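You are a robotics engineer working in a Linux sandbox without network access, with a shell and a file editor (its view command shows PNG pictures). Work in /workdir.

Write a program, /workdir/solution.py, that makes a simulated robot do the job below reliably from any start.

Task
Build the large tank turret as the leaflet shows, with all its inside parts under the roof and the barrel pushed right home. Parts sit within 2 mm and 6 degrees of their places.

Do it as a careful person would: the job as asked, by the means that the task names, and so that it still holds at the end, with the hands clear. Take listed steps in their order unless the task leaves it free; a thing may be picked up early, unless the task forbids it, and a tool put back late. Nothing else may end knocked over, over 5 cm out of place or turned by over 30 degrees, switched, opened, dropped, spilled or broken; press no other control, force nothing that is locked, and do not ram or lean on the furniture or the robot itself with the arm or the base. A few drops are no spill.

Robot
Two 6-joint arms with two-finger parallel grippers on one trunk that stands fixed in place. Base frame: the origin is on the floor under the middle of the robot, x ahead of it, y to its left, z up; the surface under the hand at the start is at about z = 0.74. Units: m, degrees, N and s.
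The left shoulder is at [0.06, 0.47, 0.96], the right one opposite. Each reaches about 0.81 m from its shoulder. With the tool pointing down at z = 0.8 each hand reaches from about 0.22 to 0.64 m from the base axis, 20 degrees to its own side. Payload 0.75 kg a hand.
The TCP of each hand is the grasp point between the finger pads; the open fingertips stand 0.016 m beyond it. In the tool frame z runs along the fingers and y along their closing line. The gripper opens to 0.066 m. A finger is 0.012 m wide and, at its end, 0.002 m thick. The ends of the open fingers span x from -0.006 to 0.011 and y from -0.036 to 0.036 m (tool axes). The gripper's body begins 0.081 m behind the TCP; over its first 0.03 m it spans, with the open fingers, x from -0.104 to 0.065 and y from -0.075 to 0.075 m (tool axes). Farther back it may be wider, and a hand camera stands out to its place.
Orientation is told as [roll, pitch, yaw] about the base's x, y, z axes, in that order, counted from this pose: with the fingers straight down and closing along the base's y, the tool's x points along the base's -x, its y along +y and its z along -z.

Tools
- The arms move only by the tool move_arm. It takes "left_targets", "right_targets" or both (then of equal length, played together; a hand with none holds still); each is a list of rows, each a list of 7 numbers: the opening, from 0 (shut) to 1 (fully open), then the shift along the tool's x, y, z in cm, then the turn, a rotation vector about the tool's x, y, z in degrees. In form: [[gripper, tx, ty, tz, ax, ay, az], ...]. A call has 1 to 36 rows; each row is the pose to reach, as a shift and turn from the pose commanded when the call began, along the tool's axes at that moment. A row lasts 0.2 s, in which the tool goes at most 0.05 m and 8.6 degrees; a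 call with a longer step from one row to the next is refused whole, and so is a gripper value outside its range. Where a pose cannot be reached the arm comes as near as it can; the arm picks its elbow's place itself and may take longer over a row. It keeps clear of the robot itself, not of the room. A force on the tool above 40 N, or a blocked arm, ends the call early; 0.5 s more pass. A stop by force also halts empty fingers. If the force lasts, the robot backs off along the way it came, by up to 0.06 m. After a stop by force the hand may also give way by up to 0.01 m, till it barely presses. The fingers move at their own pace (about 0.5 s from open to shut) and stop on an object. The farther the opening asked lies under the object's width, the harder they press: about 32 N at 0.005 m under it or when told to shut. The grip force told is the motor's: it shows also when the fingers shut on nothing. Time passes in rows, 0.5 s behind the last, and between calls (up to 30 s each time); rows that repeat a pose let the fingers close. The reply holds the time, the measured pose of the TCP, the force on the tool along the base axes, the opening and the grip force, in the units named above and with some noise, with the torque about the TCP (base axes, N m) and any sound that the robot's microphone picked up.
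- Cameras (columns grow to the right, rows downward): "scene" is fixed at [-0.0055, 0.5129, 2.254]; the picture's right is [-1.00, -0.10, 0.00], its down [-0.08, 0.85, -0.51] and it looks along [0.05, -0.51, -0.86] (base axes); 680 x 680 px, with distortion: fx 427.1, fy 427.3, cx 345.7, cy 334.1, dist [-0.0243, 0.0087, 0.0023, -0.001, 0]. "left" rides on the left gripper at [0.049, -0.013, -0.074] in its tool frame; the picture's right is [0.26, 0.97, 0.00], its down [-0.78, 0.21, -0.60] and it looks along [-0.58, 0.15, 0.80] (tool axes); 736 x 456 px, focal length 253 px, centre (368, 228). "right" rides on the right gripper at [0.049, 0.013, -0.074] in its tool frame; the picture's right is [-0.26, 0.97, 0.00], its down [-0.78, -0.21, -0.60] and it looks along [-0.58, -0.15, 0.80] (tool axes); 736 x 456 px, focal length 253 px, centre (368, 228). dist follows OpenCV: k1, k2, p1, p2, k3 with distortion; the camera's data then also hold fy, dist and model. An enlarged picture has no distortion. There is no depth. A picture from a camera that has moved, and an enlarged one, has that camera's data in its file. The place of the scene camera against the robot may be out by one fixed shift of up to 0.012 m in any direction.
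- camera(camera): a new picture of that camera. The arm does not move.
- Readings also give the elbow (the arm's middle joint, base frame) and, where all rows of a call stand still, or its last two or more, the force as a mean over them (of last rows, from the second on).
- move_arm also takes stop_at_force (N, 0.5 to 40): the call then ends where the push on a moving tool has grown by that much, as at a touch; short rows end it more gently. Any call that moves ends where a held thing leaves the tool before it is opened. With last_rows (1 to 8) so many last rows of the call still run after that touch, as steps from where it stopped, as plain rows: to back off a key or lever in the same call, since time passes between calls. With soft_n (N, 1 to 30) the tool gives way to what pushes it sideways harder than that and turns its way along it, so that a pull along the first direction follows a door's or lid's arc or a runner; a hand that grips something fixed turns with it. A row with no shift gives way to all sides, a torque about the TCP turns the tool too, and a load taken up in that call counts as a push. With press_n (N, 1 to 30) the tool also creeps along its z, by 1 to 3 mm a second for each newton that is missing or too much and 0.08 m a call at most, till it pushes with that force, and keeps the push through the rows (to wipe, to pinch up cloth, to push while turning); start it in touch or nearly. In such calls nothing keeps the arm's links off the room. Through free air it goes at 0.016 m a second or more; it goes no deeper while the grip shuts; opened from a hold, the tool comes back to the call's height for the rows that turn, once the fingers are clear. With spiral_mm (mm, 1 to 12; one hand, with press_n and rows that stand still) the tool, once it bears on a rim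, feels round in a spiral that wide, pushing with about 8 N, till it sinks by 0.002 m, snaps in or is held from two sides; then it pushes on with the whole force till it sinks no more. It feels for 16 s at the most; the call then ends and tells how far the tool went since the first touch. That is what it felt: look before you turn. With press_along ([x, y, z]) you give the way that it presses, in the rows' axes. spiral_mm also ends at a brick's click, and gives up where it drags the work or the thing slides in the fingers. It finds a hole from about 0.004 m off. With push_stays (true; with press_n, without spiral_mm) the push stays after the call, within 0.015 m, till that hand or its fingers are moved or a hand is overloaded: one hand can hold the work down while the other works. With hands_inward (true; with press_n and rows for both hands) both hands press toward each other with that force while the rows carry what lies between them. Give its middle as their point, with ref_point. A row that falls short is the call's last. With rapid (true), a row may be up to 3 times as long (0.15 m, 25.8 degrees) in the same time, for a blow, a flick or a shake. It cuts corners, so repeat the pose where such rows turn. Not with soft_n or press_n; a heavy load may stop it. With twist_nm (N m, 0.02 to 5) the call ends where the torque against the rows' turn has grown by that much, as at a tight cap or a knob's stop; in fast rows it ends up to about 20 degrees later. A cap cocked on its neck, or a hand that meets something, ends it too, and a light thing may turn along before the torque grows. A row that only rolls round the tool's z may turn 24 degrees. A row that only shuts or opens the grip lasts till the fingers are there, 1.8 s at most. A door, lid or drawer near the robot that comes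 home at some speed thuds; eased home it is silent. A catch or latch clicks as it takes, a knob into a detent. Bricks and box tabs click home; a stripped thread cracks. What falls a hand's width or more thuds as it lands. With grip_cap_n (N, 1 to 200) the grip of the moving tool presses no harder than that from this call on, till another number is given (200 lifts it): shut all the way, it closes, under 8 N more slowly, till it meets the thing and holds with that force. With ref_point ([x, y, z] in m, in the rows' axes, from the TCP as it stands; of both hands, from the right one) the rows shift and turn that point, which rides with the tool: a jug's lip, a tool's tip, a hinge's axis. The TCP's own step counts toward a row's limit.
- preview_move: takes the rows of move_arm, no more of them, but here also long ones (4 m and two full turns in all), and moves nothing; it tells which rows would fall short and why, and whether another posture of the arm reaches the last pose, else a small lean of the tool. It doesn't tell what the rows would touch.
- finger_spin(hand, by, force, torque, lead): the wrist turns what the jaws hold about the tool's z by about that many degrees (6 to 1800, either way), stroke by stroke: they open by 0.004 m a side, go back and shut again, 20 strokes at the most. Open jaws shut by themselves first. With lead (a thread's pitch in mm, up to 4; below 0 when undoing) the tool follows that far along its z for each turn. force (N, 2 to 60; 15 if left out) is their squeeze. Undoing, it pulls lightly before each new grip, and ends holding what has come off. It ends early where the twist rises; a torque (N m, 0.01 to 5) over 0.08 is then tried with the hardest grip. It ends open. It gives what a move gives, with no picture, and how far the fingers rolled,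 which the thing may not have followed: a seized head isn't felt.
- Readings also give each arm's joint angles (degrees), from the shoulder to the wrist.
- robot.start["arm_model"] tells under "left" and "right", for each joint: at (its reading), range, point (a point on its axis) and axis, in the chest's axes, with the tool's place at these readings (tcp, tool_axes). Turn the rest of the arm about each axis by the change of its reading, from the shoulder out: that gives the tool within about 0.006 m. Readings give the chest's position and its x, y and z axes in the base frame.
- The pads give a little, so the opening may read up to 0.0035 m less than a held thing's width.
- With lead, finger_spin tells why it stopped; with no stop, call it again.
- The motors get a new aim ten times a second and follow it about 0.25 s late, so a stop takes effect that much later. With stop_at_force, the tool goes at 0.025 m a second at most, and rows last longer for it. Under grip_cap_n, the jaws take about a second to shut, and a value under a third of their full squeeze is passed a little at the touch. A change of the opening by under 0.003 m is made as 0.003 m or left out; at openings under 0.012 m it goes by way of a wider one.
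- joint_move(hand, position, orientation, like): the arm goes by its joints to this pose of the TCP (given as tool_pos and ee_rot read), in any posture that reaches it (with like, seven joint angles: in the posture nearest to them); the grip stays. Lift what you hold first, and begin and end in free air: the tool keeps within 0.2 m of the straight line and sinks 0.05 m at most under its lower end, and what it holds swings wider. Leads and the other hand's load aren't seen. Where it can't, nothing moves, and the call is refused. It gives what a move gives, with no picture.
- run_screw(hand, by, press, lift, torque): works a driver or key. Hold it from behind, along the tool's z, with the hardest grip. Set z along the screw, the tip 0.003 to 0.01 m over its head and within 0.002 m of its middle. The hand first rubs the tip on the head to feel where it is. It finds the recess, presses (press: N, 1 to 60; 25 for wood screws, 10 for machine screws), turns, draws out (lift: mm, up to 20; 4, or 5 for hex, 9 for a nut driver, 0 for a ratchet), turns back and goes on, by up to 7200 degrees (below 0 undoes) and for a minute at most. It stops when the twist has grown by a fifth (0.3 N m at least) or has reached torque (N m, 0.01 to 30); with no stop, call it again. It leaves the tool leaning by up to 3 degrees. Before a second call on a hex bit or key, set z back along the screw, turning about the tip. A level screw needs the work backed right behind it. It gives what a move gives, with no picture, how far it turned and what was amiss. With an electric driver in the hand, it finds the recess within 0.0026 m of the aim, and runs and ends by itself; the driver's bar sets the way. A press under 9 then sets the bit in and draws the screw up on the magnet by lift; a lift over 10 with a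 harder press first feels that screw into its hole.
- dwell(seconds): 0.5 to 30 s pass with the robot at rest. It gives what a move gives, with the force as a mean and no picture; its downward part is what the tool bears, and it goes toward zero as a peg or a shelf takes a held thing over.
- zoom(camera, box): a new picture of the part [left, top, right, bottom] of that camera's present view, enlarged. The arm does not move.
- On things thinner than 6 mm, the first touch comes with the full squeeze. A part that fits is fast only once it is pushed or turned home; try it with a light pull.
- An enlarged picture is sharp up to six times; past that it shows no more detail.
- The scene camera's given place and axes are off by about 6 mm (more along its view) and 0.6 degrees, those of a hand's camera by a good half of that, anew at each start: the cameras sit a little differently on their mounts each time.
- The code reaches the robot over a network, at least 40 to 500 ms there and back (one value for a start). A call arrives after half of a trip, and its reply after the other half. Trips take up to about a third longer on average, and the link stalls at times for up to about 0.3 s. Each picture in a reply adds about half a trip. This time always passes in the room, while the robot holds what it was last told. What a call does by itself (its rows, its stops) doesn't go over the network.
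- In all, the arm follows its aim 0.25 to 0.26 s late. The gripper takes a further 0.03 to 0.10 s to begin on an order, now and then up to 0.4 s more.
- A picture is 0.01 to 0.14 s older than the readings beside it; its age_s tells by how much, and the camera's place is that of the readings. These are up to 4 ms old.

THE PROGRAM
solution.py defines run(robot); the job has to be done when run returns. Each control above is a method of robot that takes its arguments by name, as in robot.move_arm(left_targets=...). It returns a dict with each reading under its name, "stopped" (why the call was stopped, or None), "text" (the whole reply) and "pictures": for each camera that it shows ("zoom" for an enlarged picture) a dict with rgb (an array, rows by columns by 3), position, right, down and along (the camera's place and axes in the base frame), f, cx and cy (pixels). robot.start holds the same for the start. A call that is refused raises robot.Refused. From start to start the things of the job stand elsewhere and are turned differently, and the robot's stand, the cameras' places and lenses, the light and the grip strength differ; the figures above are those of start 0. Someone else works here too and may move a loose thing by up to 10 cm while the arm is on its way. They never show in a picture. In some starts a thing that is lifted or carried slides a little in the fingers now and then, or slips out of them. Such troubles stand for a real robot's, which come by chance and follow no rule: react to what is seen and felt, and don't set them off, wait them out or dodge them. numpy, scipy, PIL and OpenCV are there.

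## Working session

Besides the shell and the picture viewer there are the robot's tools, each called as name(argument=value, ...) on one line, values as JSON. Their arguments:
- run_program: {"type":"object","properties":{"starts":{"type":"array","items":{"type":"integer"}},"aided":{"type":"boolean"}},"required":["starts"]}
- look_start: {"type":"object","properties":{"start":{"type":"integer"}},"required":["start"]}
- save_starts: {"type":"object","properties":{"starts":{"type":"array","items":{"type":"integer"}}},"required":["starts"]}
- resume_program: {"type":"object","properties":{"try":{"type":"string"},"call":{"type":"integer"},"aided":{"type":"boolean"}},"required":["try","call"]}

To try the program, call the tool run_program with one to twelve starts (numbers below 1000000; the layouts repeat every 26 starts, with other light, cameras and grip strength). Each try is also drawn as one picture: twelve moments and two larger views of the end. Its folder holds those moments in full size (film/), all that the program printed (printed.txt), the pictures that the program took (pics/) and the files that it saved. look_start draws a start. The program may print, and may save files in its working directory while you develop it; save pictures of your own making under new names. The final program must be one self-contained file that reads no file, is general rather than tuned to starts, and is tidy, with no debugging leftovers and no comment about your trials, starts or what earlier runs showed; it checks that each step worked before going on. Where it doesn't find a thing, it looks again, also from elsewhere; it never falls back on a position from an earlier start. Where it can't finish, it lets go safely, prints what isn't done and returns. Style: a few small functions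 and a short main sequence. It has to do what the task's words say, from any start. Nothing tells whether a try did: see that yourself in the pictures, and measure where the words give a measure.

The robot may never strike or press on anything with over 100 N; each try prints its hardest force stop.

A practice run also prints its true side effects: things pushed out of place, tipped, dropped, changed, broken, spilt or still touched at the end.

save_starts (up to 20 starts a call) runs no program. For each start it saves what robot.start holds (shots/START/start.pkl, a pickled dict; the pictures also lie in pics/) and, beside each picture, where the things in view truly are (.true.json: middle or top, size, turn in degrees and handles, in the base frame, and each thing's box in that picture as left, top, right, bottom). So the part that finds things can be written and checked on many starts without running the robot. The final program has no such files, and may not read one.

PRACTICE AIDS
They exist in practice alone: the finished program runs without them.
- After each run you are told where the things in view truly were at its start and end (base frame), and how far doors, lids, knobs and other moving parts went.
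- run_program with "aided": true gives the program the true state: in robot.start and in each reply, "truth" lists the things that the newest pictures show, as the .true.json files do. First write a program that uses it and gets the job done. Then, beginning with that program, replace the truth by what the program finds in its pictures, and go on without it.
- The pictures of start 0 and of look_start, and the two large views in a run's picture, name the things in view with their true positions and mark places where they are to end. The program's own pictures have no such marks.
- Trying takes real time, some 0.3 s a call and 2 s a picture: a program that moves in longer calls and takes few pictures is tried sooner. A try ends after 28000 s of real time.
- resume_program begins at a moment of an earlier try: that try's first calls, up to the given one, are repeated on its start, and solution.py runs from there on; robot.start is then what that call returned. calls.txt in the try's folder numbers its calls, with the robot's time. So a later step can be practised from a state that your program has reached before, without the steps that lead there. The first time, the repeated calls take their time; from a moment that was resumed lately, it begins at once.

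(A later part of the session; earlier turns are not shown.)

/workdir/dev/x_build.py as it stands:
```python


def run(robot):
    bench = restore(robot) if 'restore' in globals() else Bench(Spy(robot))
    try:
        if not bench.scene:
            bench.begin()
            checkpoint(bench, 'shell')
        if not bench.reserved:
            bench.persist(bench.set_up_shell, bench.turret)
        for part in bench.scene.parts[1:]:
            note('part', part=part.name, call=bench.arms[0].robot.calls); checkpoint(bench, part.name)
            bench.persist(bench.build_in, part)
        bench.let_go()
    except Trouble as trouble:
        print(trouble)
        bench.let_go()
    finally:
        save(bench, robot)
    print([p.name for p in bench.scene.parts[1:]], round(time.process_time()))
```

View /workdir/pics/sheet.png

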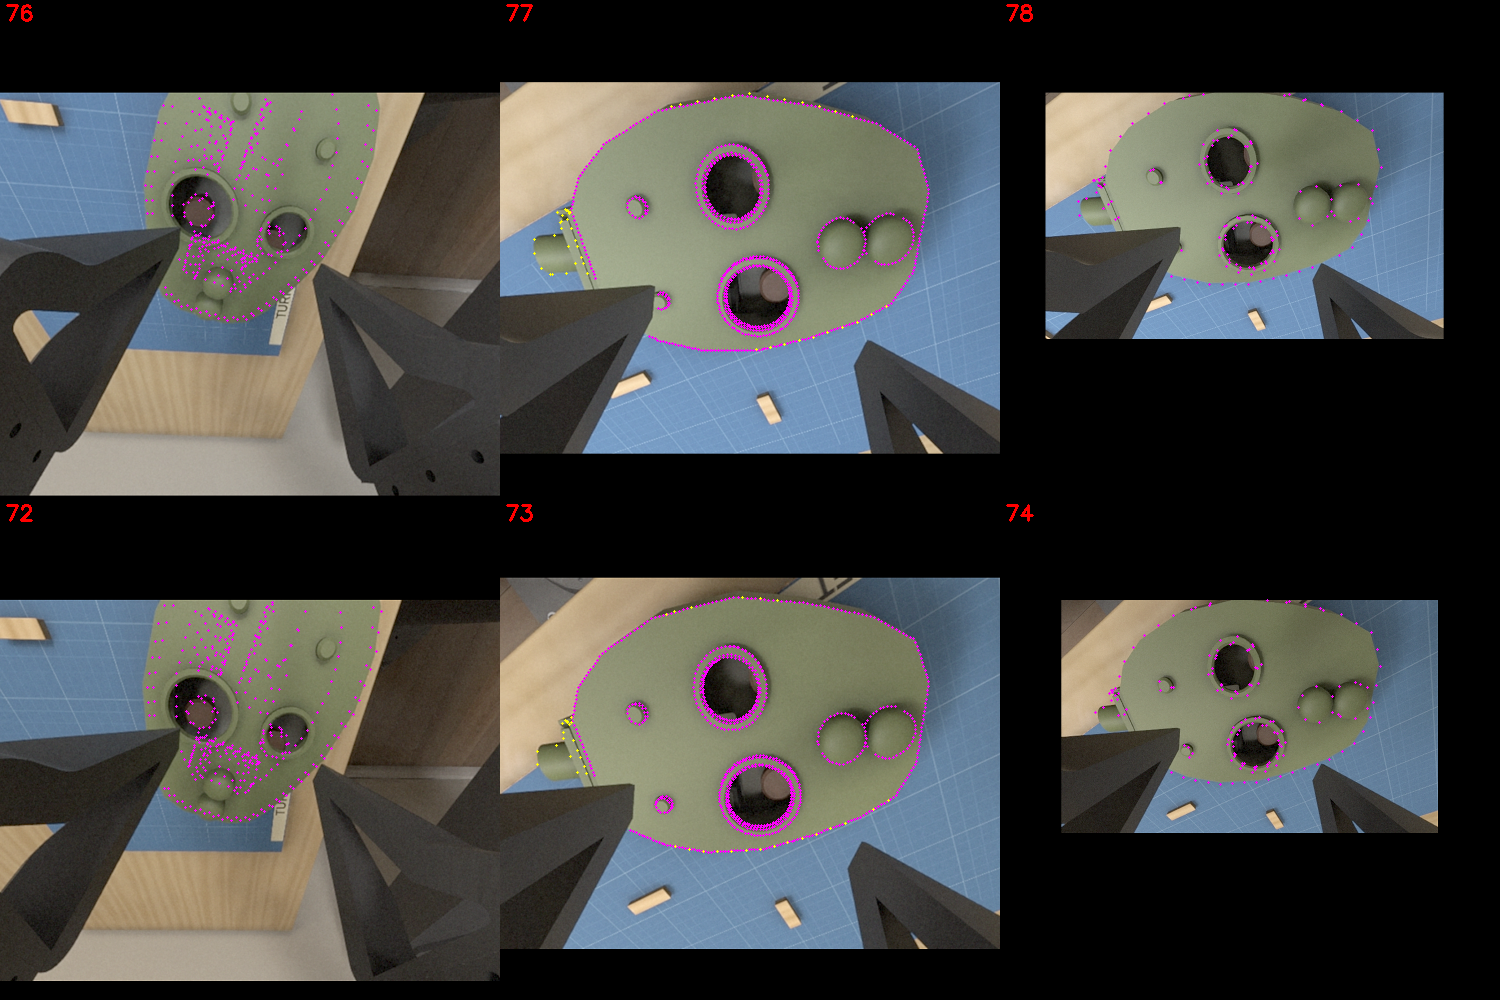

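```bash
cd /workdir; wc -l src/*.py dev/x_build.py dev/logger.py; cat src/a_geom.py src/b_shapes.py
```

```text
  144 src/a_geom.py
  176 src/b_shapes.py
  256 src/c_vision.py
  200 src/d_arm.py
  137 src/e_scene.py
  113 src/e_scene2.py
  357 src/f_bench.py
   20 dev/x_build.py
   58 dev/logger.py
 1461 total
"""Builds the large tank turret of the leaflet with two arms and their hand cameras.

Lengths are in millimetres, angles in degrees, and poses are 4 x 4 matrices in the base frame.
"""
import copy
import itertools

import cv2
import numpy as np
from scipy.ndimage import maximum_filter1d
from scipy.optimize import least_squares
from scipy.spatial.transform import Rotation

# ---------------------------------------------------------------- poses and meshes

X, Y, Z = np.eye(3)
inv = np.linalg.inv
norm = np.linalg.norm


class Trouble(Exception):
    """A step did not work out."""


def best(found):
    """Of some (thing, score) pairs, the one with the highest score."""
    return max(found, key=lambda pair: pair[1])


def unit(v):
    return v / np.maximum(norm(v, axis=-1, keepdims=True), 1e-9)


def pose(axes=np.eye(3), place=(0, 0, 0)):
    T = np.eye(4)
    T[:3, :3], T[:3, 3] = axes, place
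    return T


def shift(x=0, y=0, z=0):
    return pose(place=(x, y, z))


def turn(axis, degrees=1):
    return pose(Rotation.from_rotvec(np.multiply(axis, degrees), degrees=True).as_matrix())


def motion(x):
    """The pose with rotation vector x[:3] and shift x[3:]."""
    return shift(*x[3:]) @ turn(x[:3])


def upright(up):
    """The least turn that makes a direction point up."""
    return pose(Rotation.align_vectors([Z], [up])[0].as_matrix())


def rotation_vector(T):
    return Rotation.from_matrix(T[:3, :3]).as_rotvec(degrees=True)


def apply(T, points):
    return points @ T[:3, :3].T + T[:3, 3]


def apply_each(poses, points):
    return points @ np.swapaxes(poses[:, :3, :3], 1, 2) + poses[:, None, :3, 3]


def lathe(profile, paint, at=np.eye(4), sides=24):
    """A turned body; its (radius, height) profile runs outward, upward and inward."""
    a = np.radians(np.arange(sides) * 360 / sides)
    return apply(at, np.array([np.c_[r * np.cos(a), r * np.sin(a), np.full(sides, z)] for r, z in profile])), paint


def prism(outline, profile, paint):
    """A body over a convex outline; its profile holds (outset, height), with outset None for the middle."""
    outline = np.array(outline, float)
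    after = unit(np.roll(outline, -1, 0) - outline) @ [[0, -1], [1, 0]]
    before = np.roll(after, 1, 0)
    mitre = (after + before) / (1 + (after * before).sum(1))[:, None]
    rings = [0 * outline + outline.mean(0) if d is None else outline + d * mitre for d, _ in profile]
    return np.array([np.c_[ring, np.full(len(ring), z)] for ring, (_, z) in zip(rings, profile)]), paint


def oblong(x0, x1, y0, y1):
    return [(x0, y0), (x1, y0), (x1, y1), (x0, y1)]


def box(x0, x1, y0, y1, z0, z1, paint, at=np.eye(4)):
    rings, _ = prism(oblong(x0, x1, y0, y1), [(None, z0), (0, z0), (0, z1), (None, z1)], paint)
    return apply(at, rings), paint


class Mesh:
    """Painted four-cornered faces and the edges between them, made of bodies given as stacks of rings."""

    def __init__(self, *bodies):
        self.bodies, faces, paints, edges, sides = bodies, [], [], [], []
        for rings, paint in bodies:
            ahead = np.roll(rings, -1, 1)
            bands, n = len(rings) - 1, rings.shape[1]
            index = len(paints) + np.arange(bands * n).reshape(bands, n)
            faces.append(np.stack([rings[:-1], ahead[:-1], ahead[1:], rings[1:]], 2).reshape(-1, 4, 3))
            paints += list(np.repeat(np.broadcast_to(paint, bands), n))
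            for end, axis in ((ahead[:-1], 0), (rings[1:], 1)):
                edges.append(np.stack([rings[:-1], end], 2).reshape(-1, 2, 3))
                sides.append(np.c_[index.ravel(), np.roll(index, 1, axis).ravel()])
        self.faces, self.paints = np.concatenate(faces), np.array(paints)
        self.edges, self.sides = np.concatenate(edges), np.concatenate(sides)
        self.normals = unit(np.cross(self.faces[:, 2] - self.faces[:, 0], self.faces[:, 3] - self.faces[:, 1]))
        a, b = self.sides.T
        self.marked = ((self.normals[a] * self.normals[b]).sum(1) < .8) | (self.paints[a] != self.paints[b])
        self.corners = np.unique(self.faces.reshape(-1, 3).round(2), axis=0)
        self.middle = (self.corners.min(0) + self.corners.max(0)) / 2
        self.radius = norm(self.corners - self.middle, axis=1).max()

    def points(self, step):
        """The corners, and points about a step apart along the long edges."""
        long = self.edges[norm(self.edges[:, 1] - self.edges[:, 0], axis=1) > step]
        points = np.concatenate([self.corners] + [np.linspace(a, b, int(norm(b - a) / step) + 2) for a, b in long])
        return points[np.unique((3 * points / step).round(), axis=0, return_index=True)[1]]

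    def joined(self, other, T):
        return Mesh(*self.bodies, *[(apply(T, rings), paint) for rings, paint in other.bodies])


def first_hit(faces, rays):
    """Depth and index of the face that each ray from the origin meets first; index -1 for none."""
    normals = np.cross(faces[:, 2] - faces[:, 0], faces[:, 3] - faces[:, 1])
    offsets = (normals * faces[:, 0]).sum(1)
    front = np.flatnonzero(offsets < 0)
    walls = np.cross(faces[front], np.roll(faces[front], -1, 1)).astype('f4')
    rays = rays.astype('f4')
    inside = np.ones((len(rays), len(front)), bool)
    for k in range(4):
        inside &= rays @ walls[:, k].T <= 1e-4
    ray, face = np.nonzero(inside)
    face = front[face]
    reach = offsets[face] / np.minimum((rays[ray] * normals[face]).sum(1), -1e-9)
    order = np.argsort(-reach)
    depth, index = np.full(len(rays), np.inf), np.full(len(rays), -1)
    depth[ray[order]], index[ray[order]] = reach[order], face[order]
    return depth, index


# ---------------------------------------------------------------- the kit, the board and the hand

GREEN, BROWN, BRASS, RED, BLACK, GREY, WHITE, STEEL, WOOD, BLUE, ANY = range(11)
ALONG_X, ALONG_Y, DOWN = turn(Y, 90), turn(X, -90), turn(Y, 180)
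TABLE, BOARD_TOP, BOARD_HALF, GRID = 740, 748, np.array([150, 400]), 50
RIM = [(87.5, 25.1), (78.5, 38.5), (61.5, 50.2), (34.8, 59.4), (-1.1, 61.5), (-31.8, 55.4), (-59.2, 47.2),
       (-78.6, 36.5), (-87.5, 19.1)]
RIM += [(x, -y) for x, y in RIM[::-1]]
LARGE = 60
RACK_AT, RADIO_AT, BREECH_AT, PEGS_AT = (-54.3, 0), (28, 36.4), (41.4, 0), [(-14, 30), (-14, -30)]
CUPOLA_AT, HATCH_AT = (-2.2, 27.1), (5.8, -27.9)
BORE = shift(126.5, 0, 26.5) @ ALONG_X


def rod(radius, z0, z1, paint, at=np.eye(4), sides=12):
    return lathe([(0, z0), (radius, z0), (radius, z1), (0, z1)], paint, at, sides)


def frame(x, y, a, b):
    return prism(oblong(x - a, x + a, y - b, y + b), [(.3, 4), (2.1, 4), (2.1, 10.5), (1.8, 10.5), (.3, 8.5), (.3, 4)], GREY)


def ring(at, inner, outer):
    return lathe([(inner, 3), (outer, 3), (outer, 6.3), (inner + 1, 6.3), (inner, 5), (inner, 3)], GREEN, shift(*at))


SHELL = Mesh(
    prism(RIM, [(None, 0), (2.4, 0), (5.6, 10), (4.7, 20), (2.4, 35), (0, 50), (-3.3, 50), (1.4, 20), (-3.7, 4), (None, 4)],
          [GREEN] * 6 + [WHITE] * 3),
    frame(*RACK_AT, 13, 28), frame(*RADIO_AT, 15, 8), frame(*BREECH_AT, 20, 10),
    *[lathe([(0, 4), (3, 4), (3, 14.7), (1.8, 16), (0, 16)], GREY, shift(*at), 12) for at in PEGS_AT],
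    box(88, 94.5, -24, 24, 0, 46.5, GREEN), box(94.5, 103, -24, 24, 0, 7.5, GREEN),
    *[box(94.5, 100.5, y, y + 3.7, 7.5, 39, GREEN) for y in (-24, 20.3)],
    *[box(100.5, 103, y, y + 11, 7.5, 39, GREEN) for y in (-24, 13)])
ROOF = Mesh(
    prism(RIM, [(None, -6), (-5.2, -6), (-3.2, 0), (0, 0), (0, 3), (None, 3)], [GREY] * 2 + [GREEN] * 3),
    ring(CUPOLA_AT, 18.3, 23), ring(HATCH_AT, 13.3, 17.3),
    *[lathe([(0, 3), (11, 3), (11, 13.5), (10, 15.3), (6, 17.1), (0, 17.7)], GREEN, shift(x), 16) for x in (-46.2, -69.3)],
    *[rod(4.5, 3, 6.4, GREEN, shift(53.2, y)) for y in (-24, 24)])
RADIO = Mesh(box(-15, 15, -8, 8, 0, 27, GREY), box(-12, 12, -5, 5, 27, 27.1, WHITE),
             *[rod(2.4, 27.1, 27.4, RED, shift(x), 8) for x in (-7.5, 0, 7.5)])
RACK = Mesh(box(-13, 13, -28, 28, 0, 10, WHITE), *[box(-12.9, 12.9, y - 1.5, y + 1.5, 10, 30, WHITE) for y in (-18, 18)],
            *[rod(4, -28, 28, [ANY, BRASS, ANY], shift(x, 0, z) @ ALONG_Y) for x in (-8.6, 0, 8.6) for z in (15, 24)])
SEAT = Mesh(lathe([(0, 10), (3, 10), (3, 1.5), (4.5, 0), (8, 0), (8, 14), (9.2, 14), (11, 15.8), (11, 24.2), (9.2, 26), (0, 26)],
                  [GREY] * 5 + [BROWN] * 5))
BREECH = Mesh(box(-20, 20, -10, 10, 0, 21.7, GREY), box(-33.6, -5, -12, 12, 12.6, 37, STEEL),
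              box(-26.5, -12, -7, 7, 37, 37.1, GREY), rod(8, -5, 38, GREY, shift(z=28) @ ALONG_X, 24))
CUPOLA = Mesh(lathe([(15, -6), (16.8, -6), (18, -4.7), (18, 0), (23, 0), (23, 16), (16.3, 16), (15, 14.7), (15, 0), (15, -6)],
                    [GREY] * 3 + [GREEN] * 5 + [GREY], sides=30),
              *[box(22, 23.4, -4, 4, 9, 11, BLACK, turn(Z, a)) for a in range(0, 360, 60)])
WIDE_HATCH = Mesh(lathe([(0, -6), (13.5, -6), (14.7, -4.7), (14.7, 0), (21, 0), (21, 2), (6.5, 3.6), (6.5, 13.5),
                         (5, 15), (0, 15)], [GREY] * 3 + [GREEN] * 6))
SMALL_HATCH = Mesh(lathe([(0, -6), (11.8, -6), (13, -4.7), (13, 0), (17, 0), (17, 2), (16, 3), (0, 3)], [GREY] * 3 + [GREEN] * 4),
                   box(-9.3, 9.3, -2.5, 2.5, 3, 12.8, GREY))
MANTLET = Mesh(box(0, 5, -20, 20, 0, 38, GREEN),
               lathe([(0, 5), (11, 5), (11, 31.5), (6.3, 31.5), (4.65, 30), (4.65, 7), (0, 7)], GREEN, shift(z=19) @ ALONG_X))
BARREL = Mesh(lathe([(0, -25), (3.3, -25), (4.5, -23.8), (4.5, 0), (6.6, 0), (4.3, 205), (4.8, 205), (4.8, 212), (0, 212)],
                    [STEEL] * 3 + [GREEN] * 5, sides=16))
SITE = Mesh(*[prism(RIM, [(None, 0), (d, 0), (d, 50), (None, 50)], GREEN) for d in (14, 0, -15)], box(80, 138, -32, 32, 0, 50, GREEN))
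FINGERTIP, FULL_OPEN = 16.5, 66
FINGER = [(-55, -32, 29, 6.5, 25), (-42, -25, 25, 6, 25), (-26, -16.7, 16.8, 4, 19.3), (FINGERTIP, -1.4, 8.4, 0, 1.9)]


def fingers(opening, sections=FINGER):
    """Both fingers in the tool frame, from sections (z, back, front, inner face, outer face)."""
    bodies = []
    for side in (1, -1):
        rings = [np.c_[oblong(x0, x1, *sorted(side * (opening / 2 + np.array([y0, y1])))), [z] * 4]
                 for z, x0, x1, y0, y1 in sections]
        bodies.append((np.array([0 * rings[0] + rings[0].mean(0), *rings, 0 * rings[0] + rings[-1].mean(0)]), BLACK))
    return Mesh(*bodies)


FINGER_POINTS = fingers(.2).points(5)
BODY_POINTS = Mesh(box(-108, 69, -79, 79, -110, -77, BLACK), box(-36, 78, -40, 40, -77, -57, BLACK),
                   box(-36, 33, -79, 79, -77, -55, BLACK)).points(16)


def hand_points(openings):
    """Points of the hand in the tool frame, for each of some openings."""
    spread = np.r_[np.sign(FINGER_POINTS * Y), 0 * BODY_POINTS] / 2
    return np.r_[FINGER_POINTS, BODY_POINTS] + np.multiply.outer(np.minimum(openings, FULL_OPEN), spread)


# Fixed on the board, in its frame: the cradle's four blocks, the mantlet's stand, the barrel's notched rests and the label.
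FITTINGS = [(-24, -11, 29, 69, 9), (121, 134, 29, 69, 9), (35, 75, 144, 158, 9), (35, 75, -62, -48, 9),
            (-66, -14, -131, -114, 14), (-49, -30, -151, -137, 14),
            *[(x0, x1, y, y + 16, z) for y in (-103, -239) for x0, x1, z in ((-125, -120, 18), (-120, -104, 10.5), (-104, -99, 18))],
            (-149, -131, 214, 378, 0)]
BOARD = Mesh(box(-150, 150, -400, 400, -8, 0, BLUE), *[box(x0, x1, y0, y1, -1, z, WOOD) for x0, x1, y0, y1, z in FITTINGS])
LEAFLET = Mesh(*[box(165 + z / 2.75, 400, -240, 195, 0, z + 30, WHITE) for z in range(40, 265, 30)])  # room left for it
TRUNK = Mesh(box(0, 175, -700, 700, 0, 850, BLACK))  # room left for the plate that the arms stand on, in the base frame
LEANS, ROUND = (0, 8, -8, 16, -16, 25, -25, 34, -34, 43, -43, 52, -52), range(0, 360, 20)
FLIPS = LEANS + tuple(sign * a for a in (65, 90, 102, 115, 135, 180) for sign in (1, -1))


def grips(width, at, past, headings=(0, 180), leans=LEANS, cost=0):
    """Tool poses that hold a part round the origin of `at`, with the fingertips that far past it."""
    return [(at @ turn(Z, heading) @ turn(Y, -lean) @ DOWN @ shift(-3.5, 0, past - FINGERTIP), width, cost)
            for heading in headings for lean in leans]


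def wall_grips(a, b):
    """Grips on the shell's wall between two of its corners; they cost more where the shell would swing in them."""
    at = shift(*(a + b) / 2) @ turn(Z, np.degrees(np.arctan2(*(a - b)[1::-1])))
    return grips(6, at @ turn(X, 9), 10, cost=abs(at[:3, 0] @ at[:3, 3]) / 12)


def closes_freely(points, grip, width):
    """Whether the fingers come down to that width without meeting any of a part's points."""
    x, y, z = apply(inv(grip), points).T
    back, front, inner = (np.interp(z, np.array(FINGER)[:, 0], edge) for edge in np.array(FINGER)[:, 1:4].T)
    return not ((z < FINGERTIP + .3) & (x > back - 1.2) & (x < front + 1.2) & (np.abs(y) > width / 2 + inner + 1.2)).any()


class Part:
    """A thing of the kit: its place in the turret, how it may lie and be held, and where it is now.

    `turns` counts the ways round that it fits, `sink` is how deep it goes in, and `ups` point up when it lies at rest."""

    def __init__(self, name, mesh, colours, place, turns, sink, ups, holds):
        self.name, self.mesh, self.colours, self.turns, self.sink = name, mesh, colours, turns, sink
        self.places = np.array([place @ turn(Z, a) for a in np.arange(0, 360, 360 / turns)])
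        self.rests = [upright(up) for up in unit(np.array(ups, float))]
        fine = mesh.points(2)
        holds = [hold for hold in holds if mesh.radius > LARGE or closes_freely(fine, *hold[:2])]
        self.grips, self.widths, self.costs = map(np.array, zip(*holds))
        self.points, self.pose = mesh.points(6), None

    def shun(self, k):
        """Makes a grip that has failed, and those like it, dearer."""
        self.costs = self.costs + 3 / (1 + np.array([gap(grip, self.grips[k], 30) for grip in self.grips]) / 10)

    def laid_flat(self, T):
        """The pose in which the part would lie on level ground that is nearest to a given one."""
        ups = np.array([(T @ inv(self.places[0]) @ place @ inv(rest))[:3, 2] for place in self.places for rest in self.rests])
        middle = shift(*apply(T, self.mesh.middle))
        return middle @ upright(ups[ups[:, 2].argmax()]) @ inv(middle) @ T


def kit():
    """The parts in the leaflet's order."""
    return [
        Part('shell', SHELL, [GREEN, WHITE], np.eye(4), 1, 0, [Z],
             [g for a, b in zip(RIM[2:15], RIM[3:16]) for g in wall_grips(np.r_[a, 40], np.r_[b, 40])]),
        Part('rack', RACK, [BRASS, WHITE], shift(*RACK_AT, 4), 2, 6.5, [Z, X, Y, -Z],
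             grips(25.5, shift(z=25), 4.5, (90, 270)) + grips(56, shift(z=20), 5, leans=FLIPS, cost=1)),
        Part('radio', RADIO, [GREY, RED, WHITE], shift(*RADIO_AT, 4), 2, 6.5, [Z, Y, X, -Z],
             grips(16, shift(z=21), 3.5, leans=FLIPS) + grips(30, shift(z=21), 3.5, (90, 270), FLIPS)),
        *[Part('seat', SEAT, [BROWN, GREY], shift(*at, 4), 18, 12, [Z, (1, 0, .19), (1, 0, -1.1), -Z],
               grips(22, shift(z=20), 5, ROUND, FLIPS)) for at in PEGS_AT],
        Part('breech', BREECH, [BLACK, GREY, WHITE], shift(*BREECH_AT, 4), 1, 6.5, [Z, Y, -Y, -Z],
             grips(24, shift(-12, 0, 29), 7)
             + [g for a in (90, -90) for g in grips(37, shift(-12, 0, 18.5) @ turn(X, a), 5)]
             + grips(40, shift(z=5), 3, (90, 270), [sign * a for a in range(95, 150, 10) for sign in (1, -1)], cost=3)
             + [g for a in range(-130, 131, 20) for g in grips(16, shift(28, 0, 28) @ turn(X, a), 4, leans=LEANS[:9], cost=2)]),
        Part('mantlet', MANTLET, [GREEN], shift(95, 0, 7.5), 1, 32, [(-.285, 0, 1), X, Z, (-.33, 1, 0), (-.33, -1, 0)],
             grips(22, shift(21, 0, 19), 6, leans=FLIPS)
             + [g for a in (-90, -45, -20, 20, 45, 90) for g in grips(22, shift(21, 0, 19) @ turn(X, a), 6, leans=LEANS[:7], cost=2)]
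             + grips(40, shift(2.5, 0, 30), 5, leans=FLIPS, cost=3)
             + [g for y in (-14, 14) for g in grips(5, shift(2.5, y, 33), 4, (90, 270), cost=3)]),
        Part('roof', ROOF, [GREEN], shift(z=50), 1, 6, [Z],
             grips(24.5, shift(2.2, -2.7, 3) @ turn(Z, 8.3), 6, leans=LEANS[:9])
             + grips(22, shift(-46.2, 0, 10), 5.5, (0, 30, 150, 180, 210, 330), cost=4)),
        Part('small hatch', SMALL_HATCH, [GREEN], shift(*HATCH_AT, 56.4), 2, 6, [Z, (1, 0, -1.3), (0, 1, -1.5)],
             grips(5, shift(z=9), 4) + grips(18.6, shift(z=9), 4, (90, 270), cost=.5) + grips(5, shift(z=10.5), 3.5, cost=1)
             + grips(34, shift(z=1), 3, range(0, 360, 30), FLIPS, cost=2)),
        Part('cupola', CUPOLA, [GREEN], shift(*CUPOLA_AT, 56.5), 6, 6, [Z, X, -Z], grips(46, shift(z=9), 6, range(0, 360, 15), FLIPS)),
        Part('wide hatch', WIDE_HATCH, [GREEN], shift(*CUPOLA_AT, 72.6), 18, 6, [Z, (1, 0, -1.3)],
             grips(13, shift(z=10), 4.5, ROUND) + grips(13, shift(z=11.5), 4, ROUND, cost=1)
             + grips(42, shift(z=1), 3, (0, 180), FLIPS[7:], cost=2)),
        Part('barrel', BARREL, [GREEN], BORE, 36, 25, [(-1, 0, -.01)],
             [g for heading, cost in ((180, 0), (0, 20)) for a in range(-30, 31, 10)  # the first heading shows the spigot
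              for g in grips(12.3, shift(z=45) @ turn(Z, a) @ turn(Y, -90), 4, [heading], LEANS[:11], cost)])]
```

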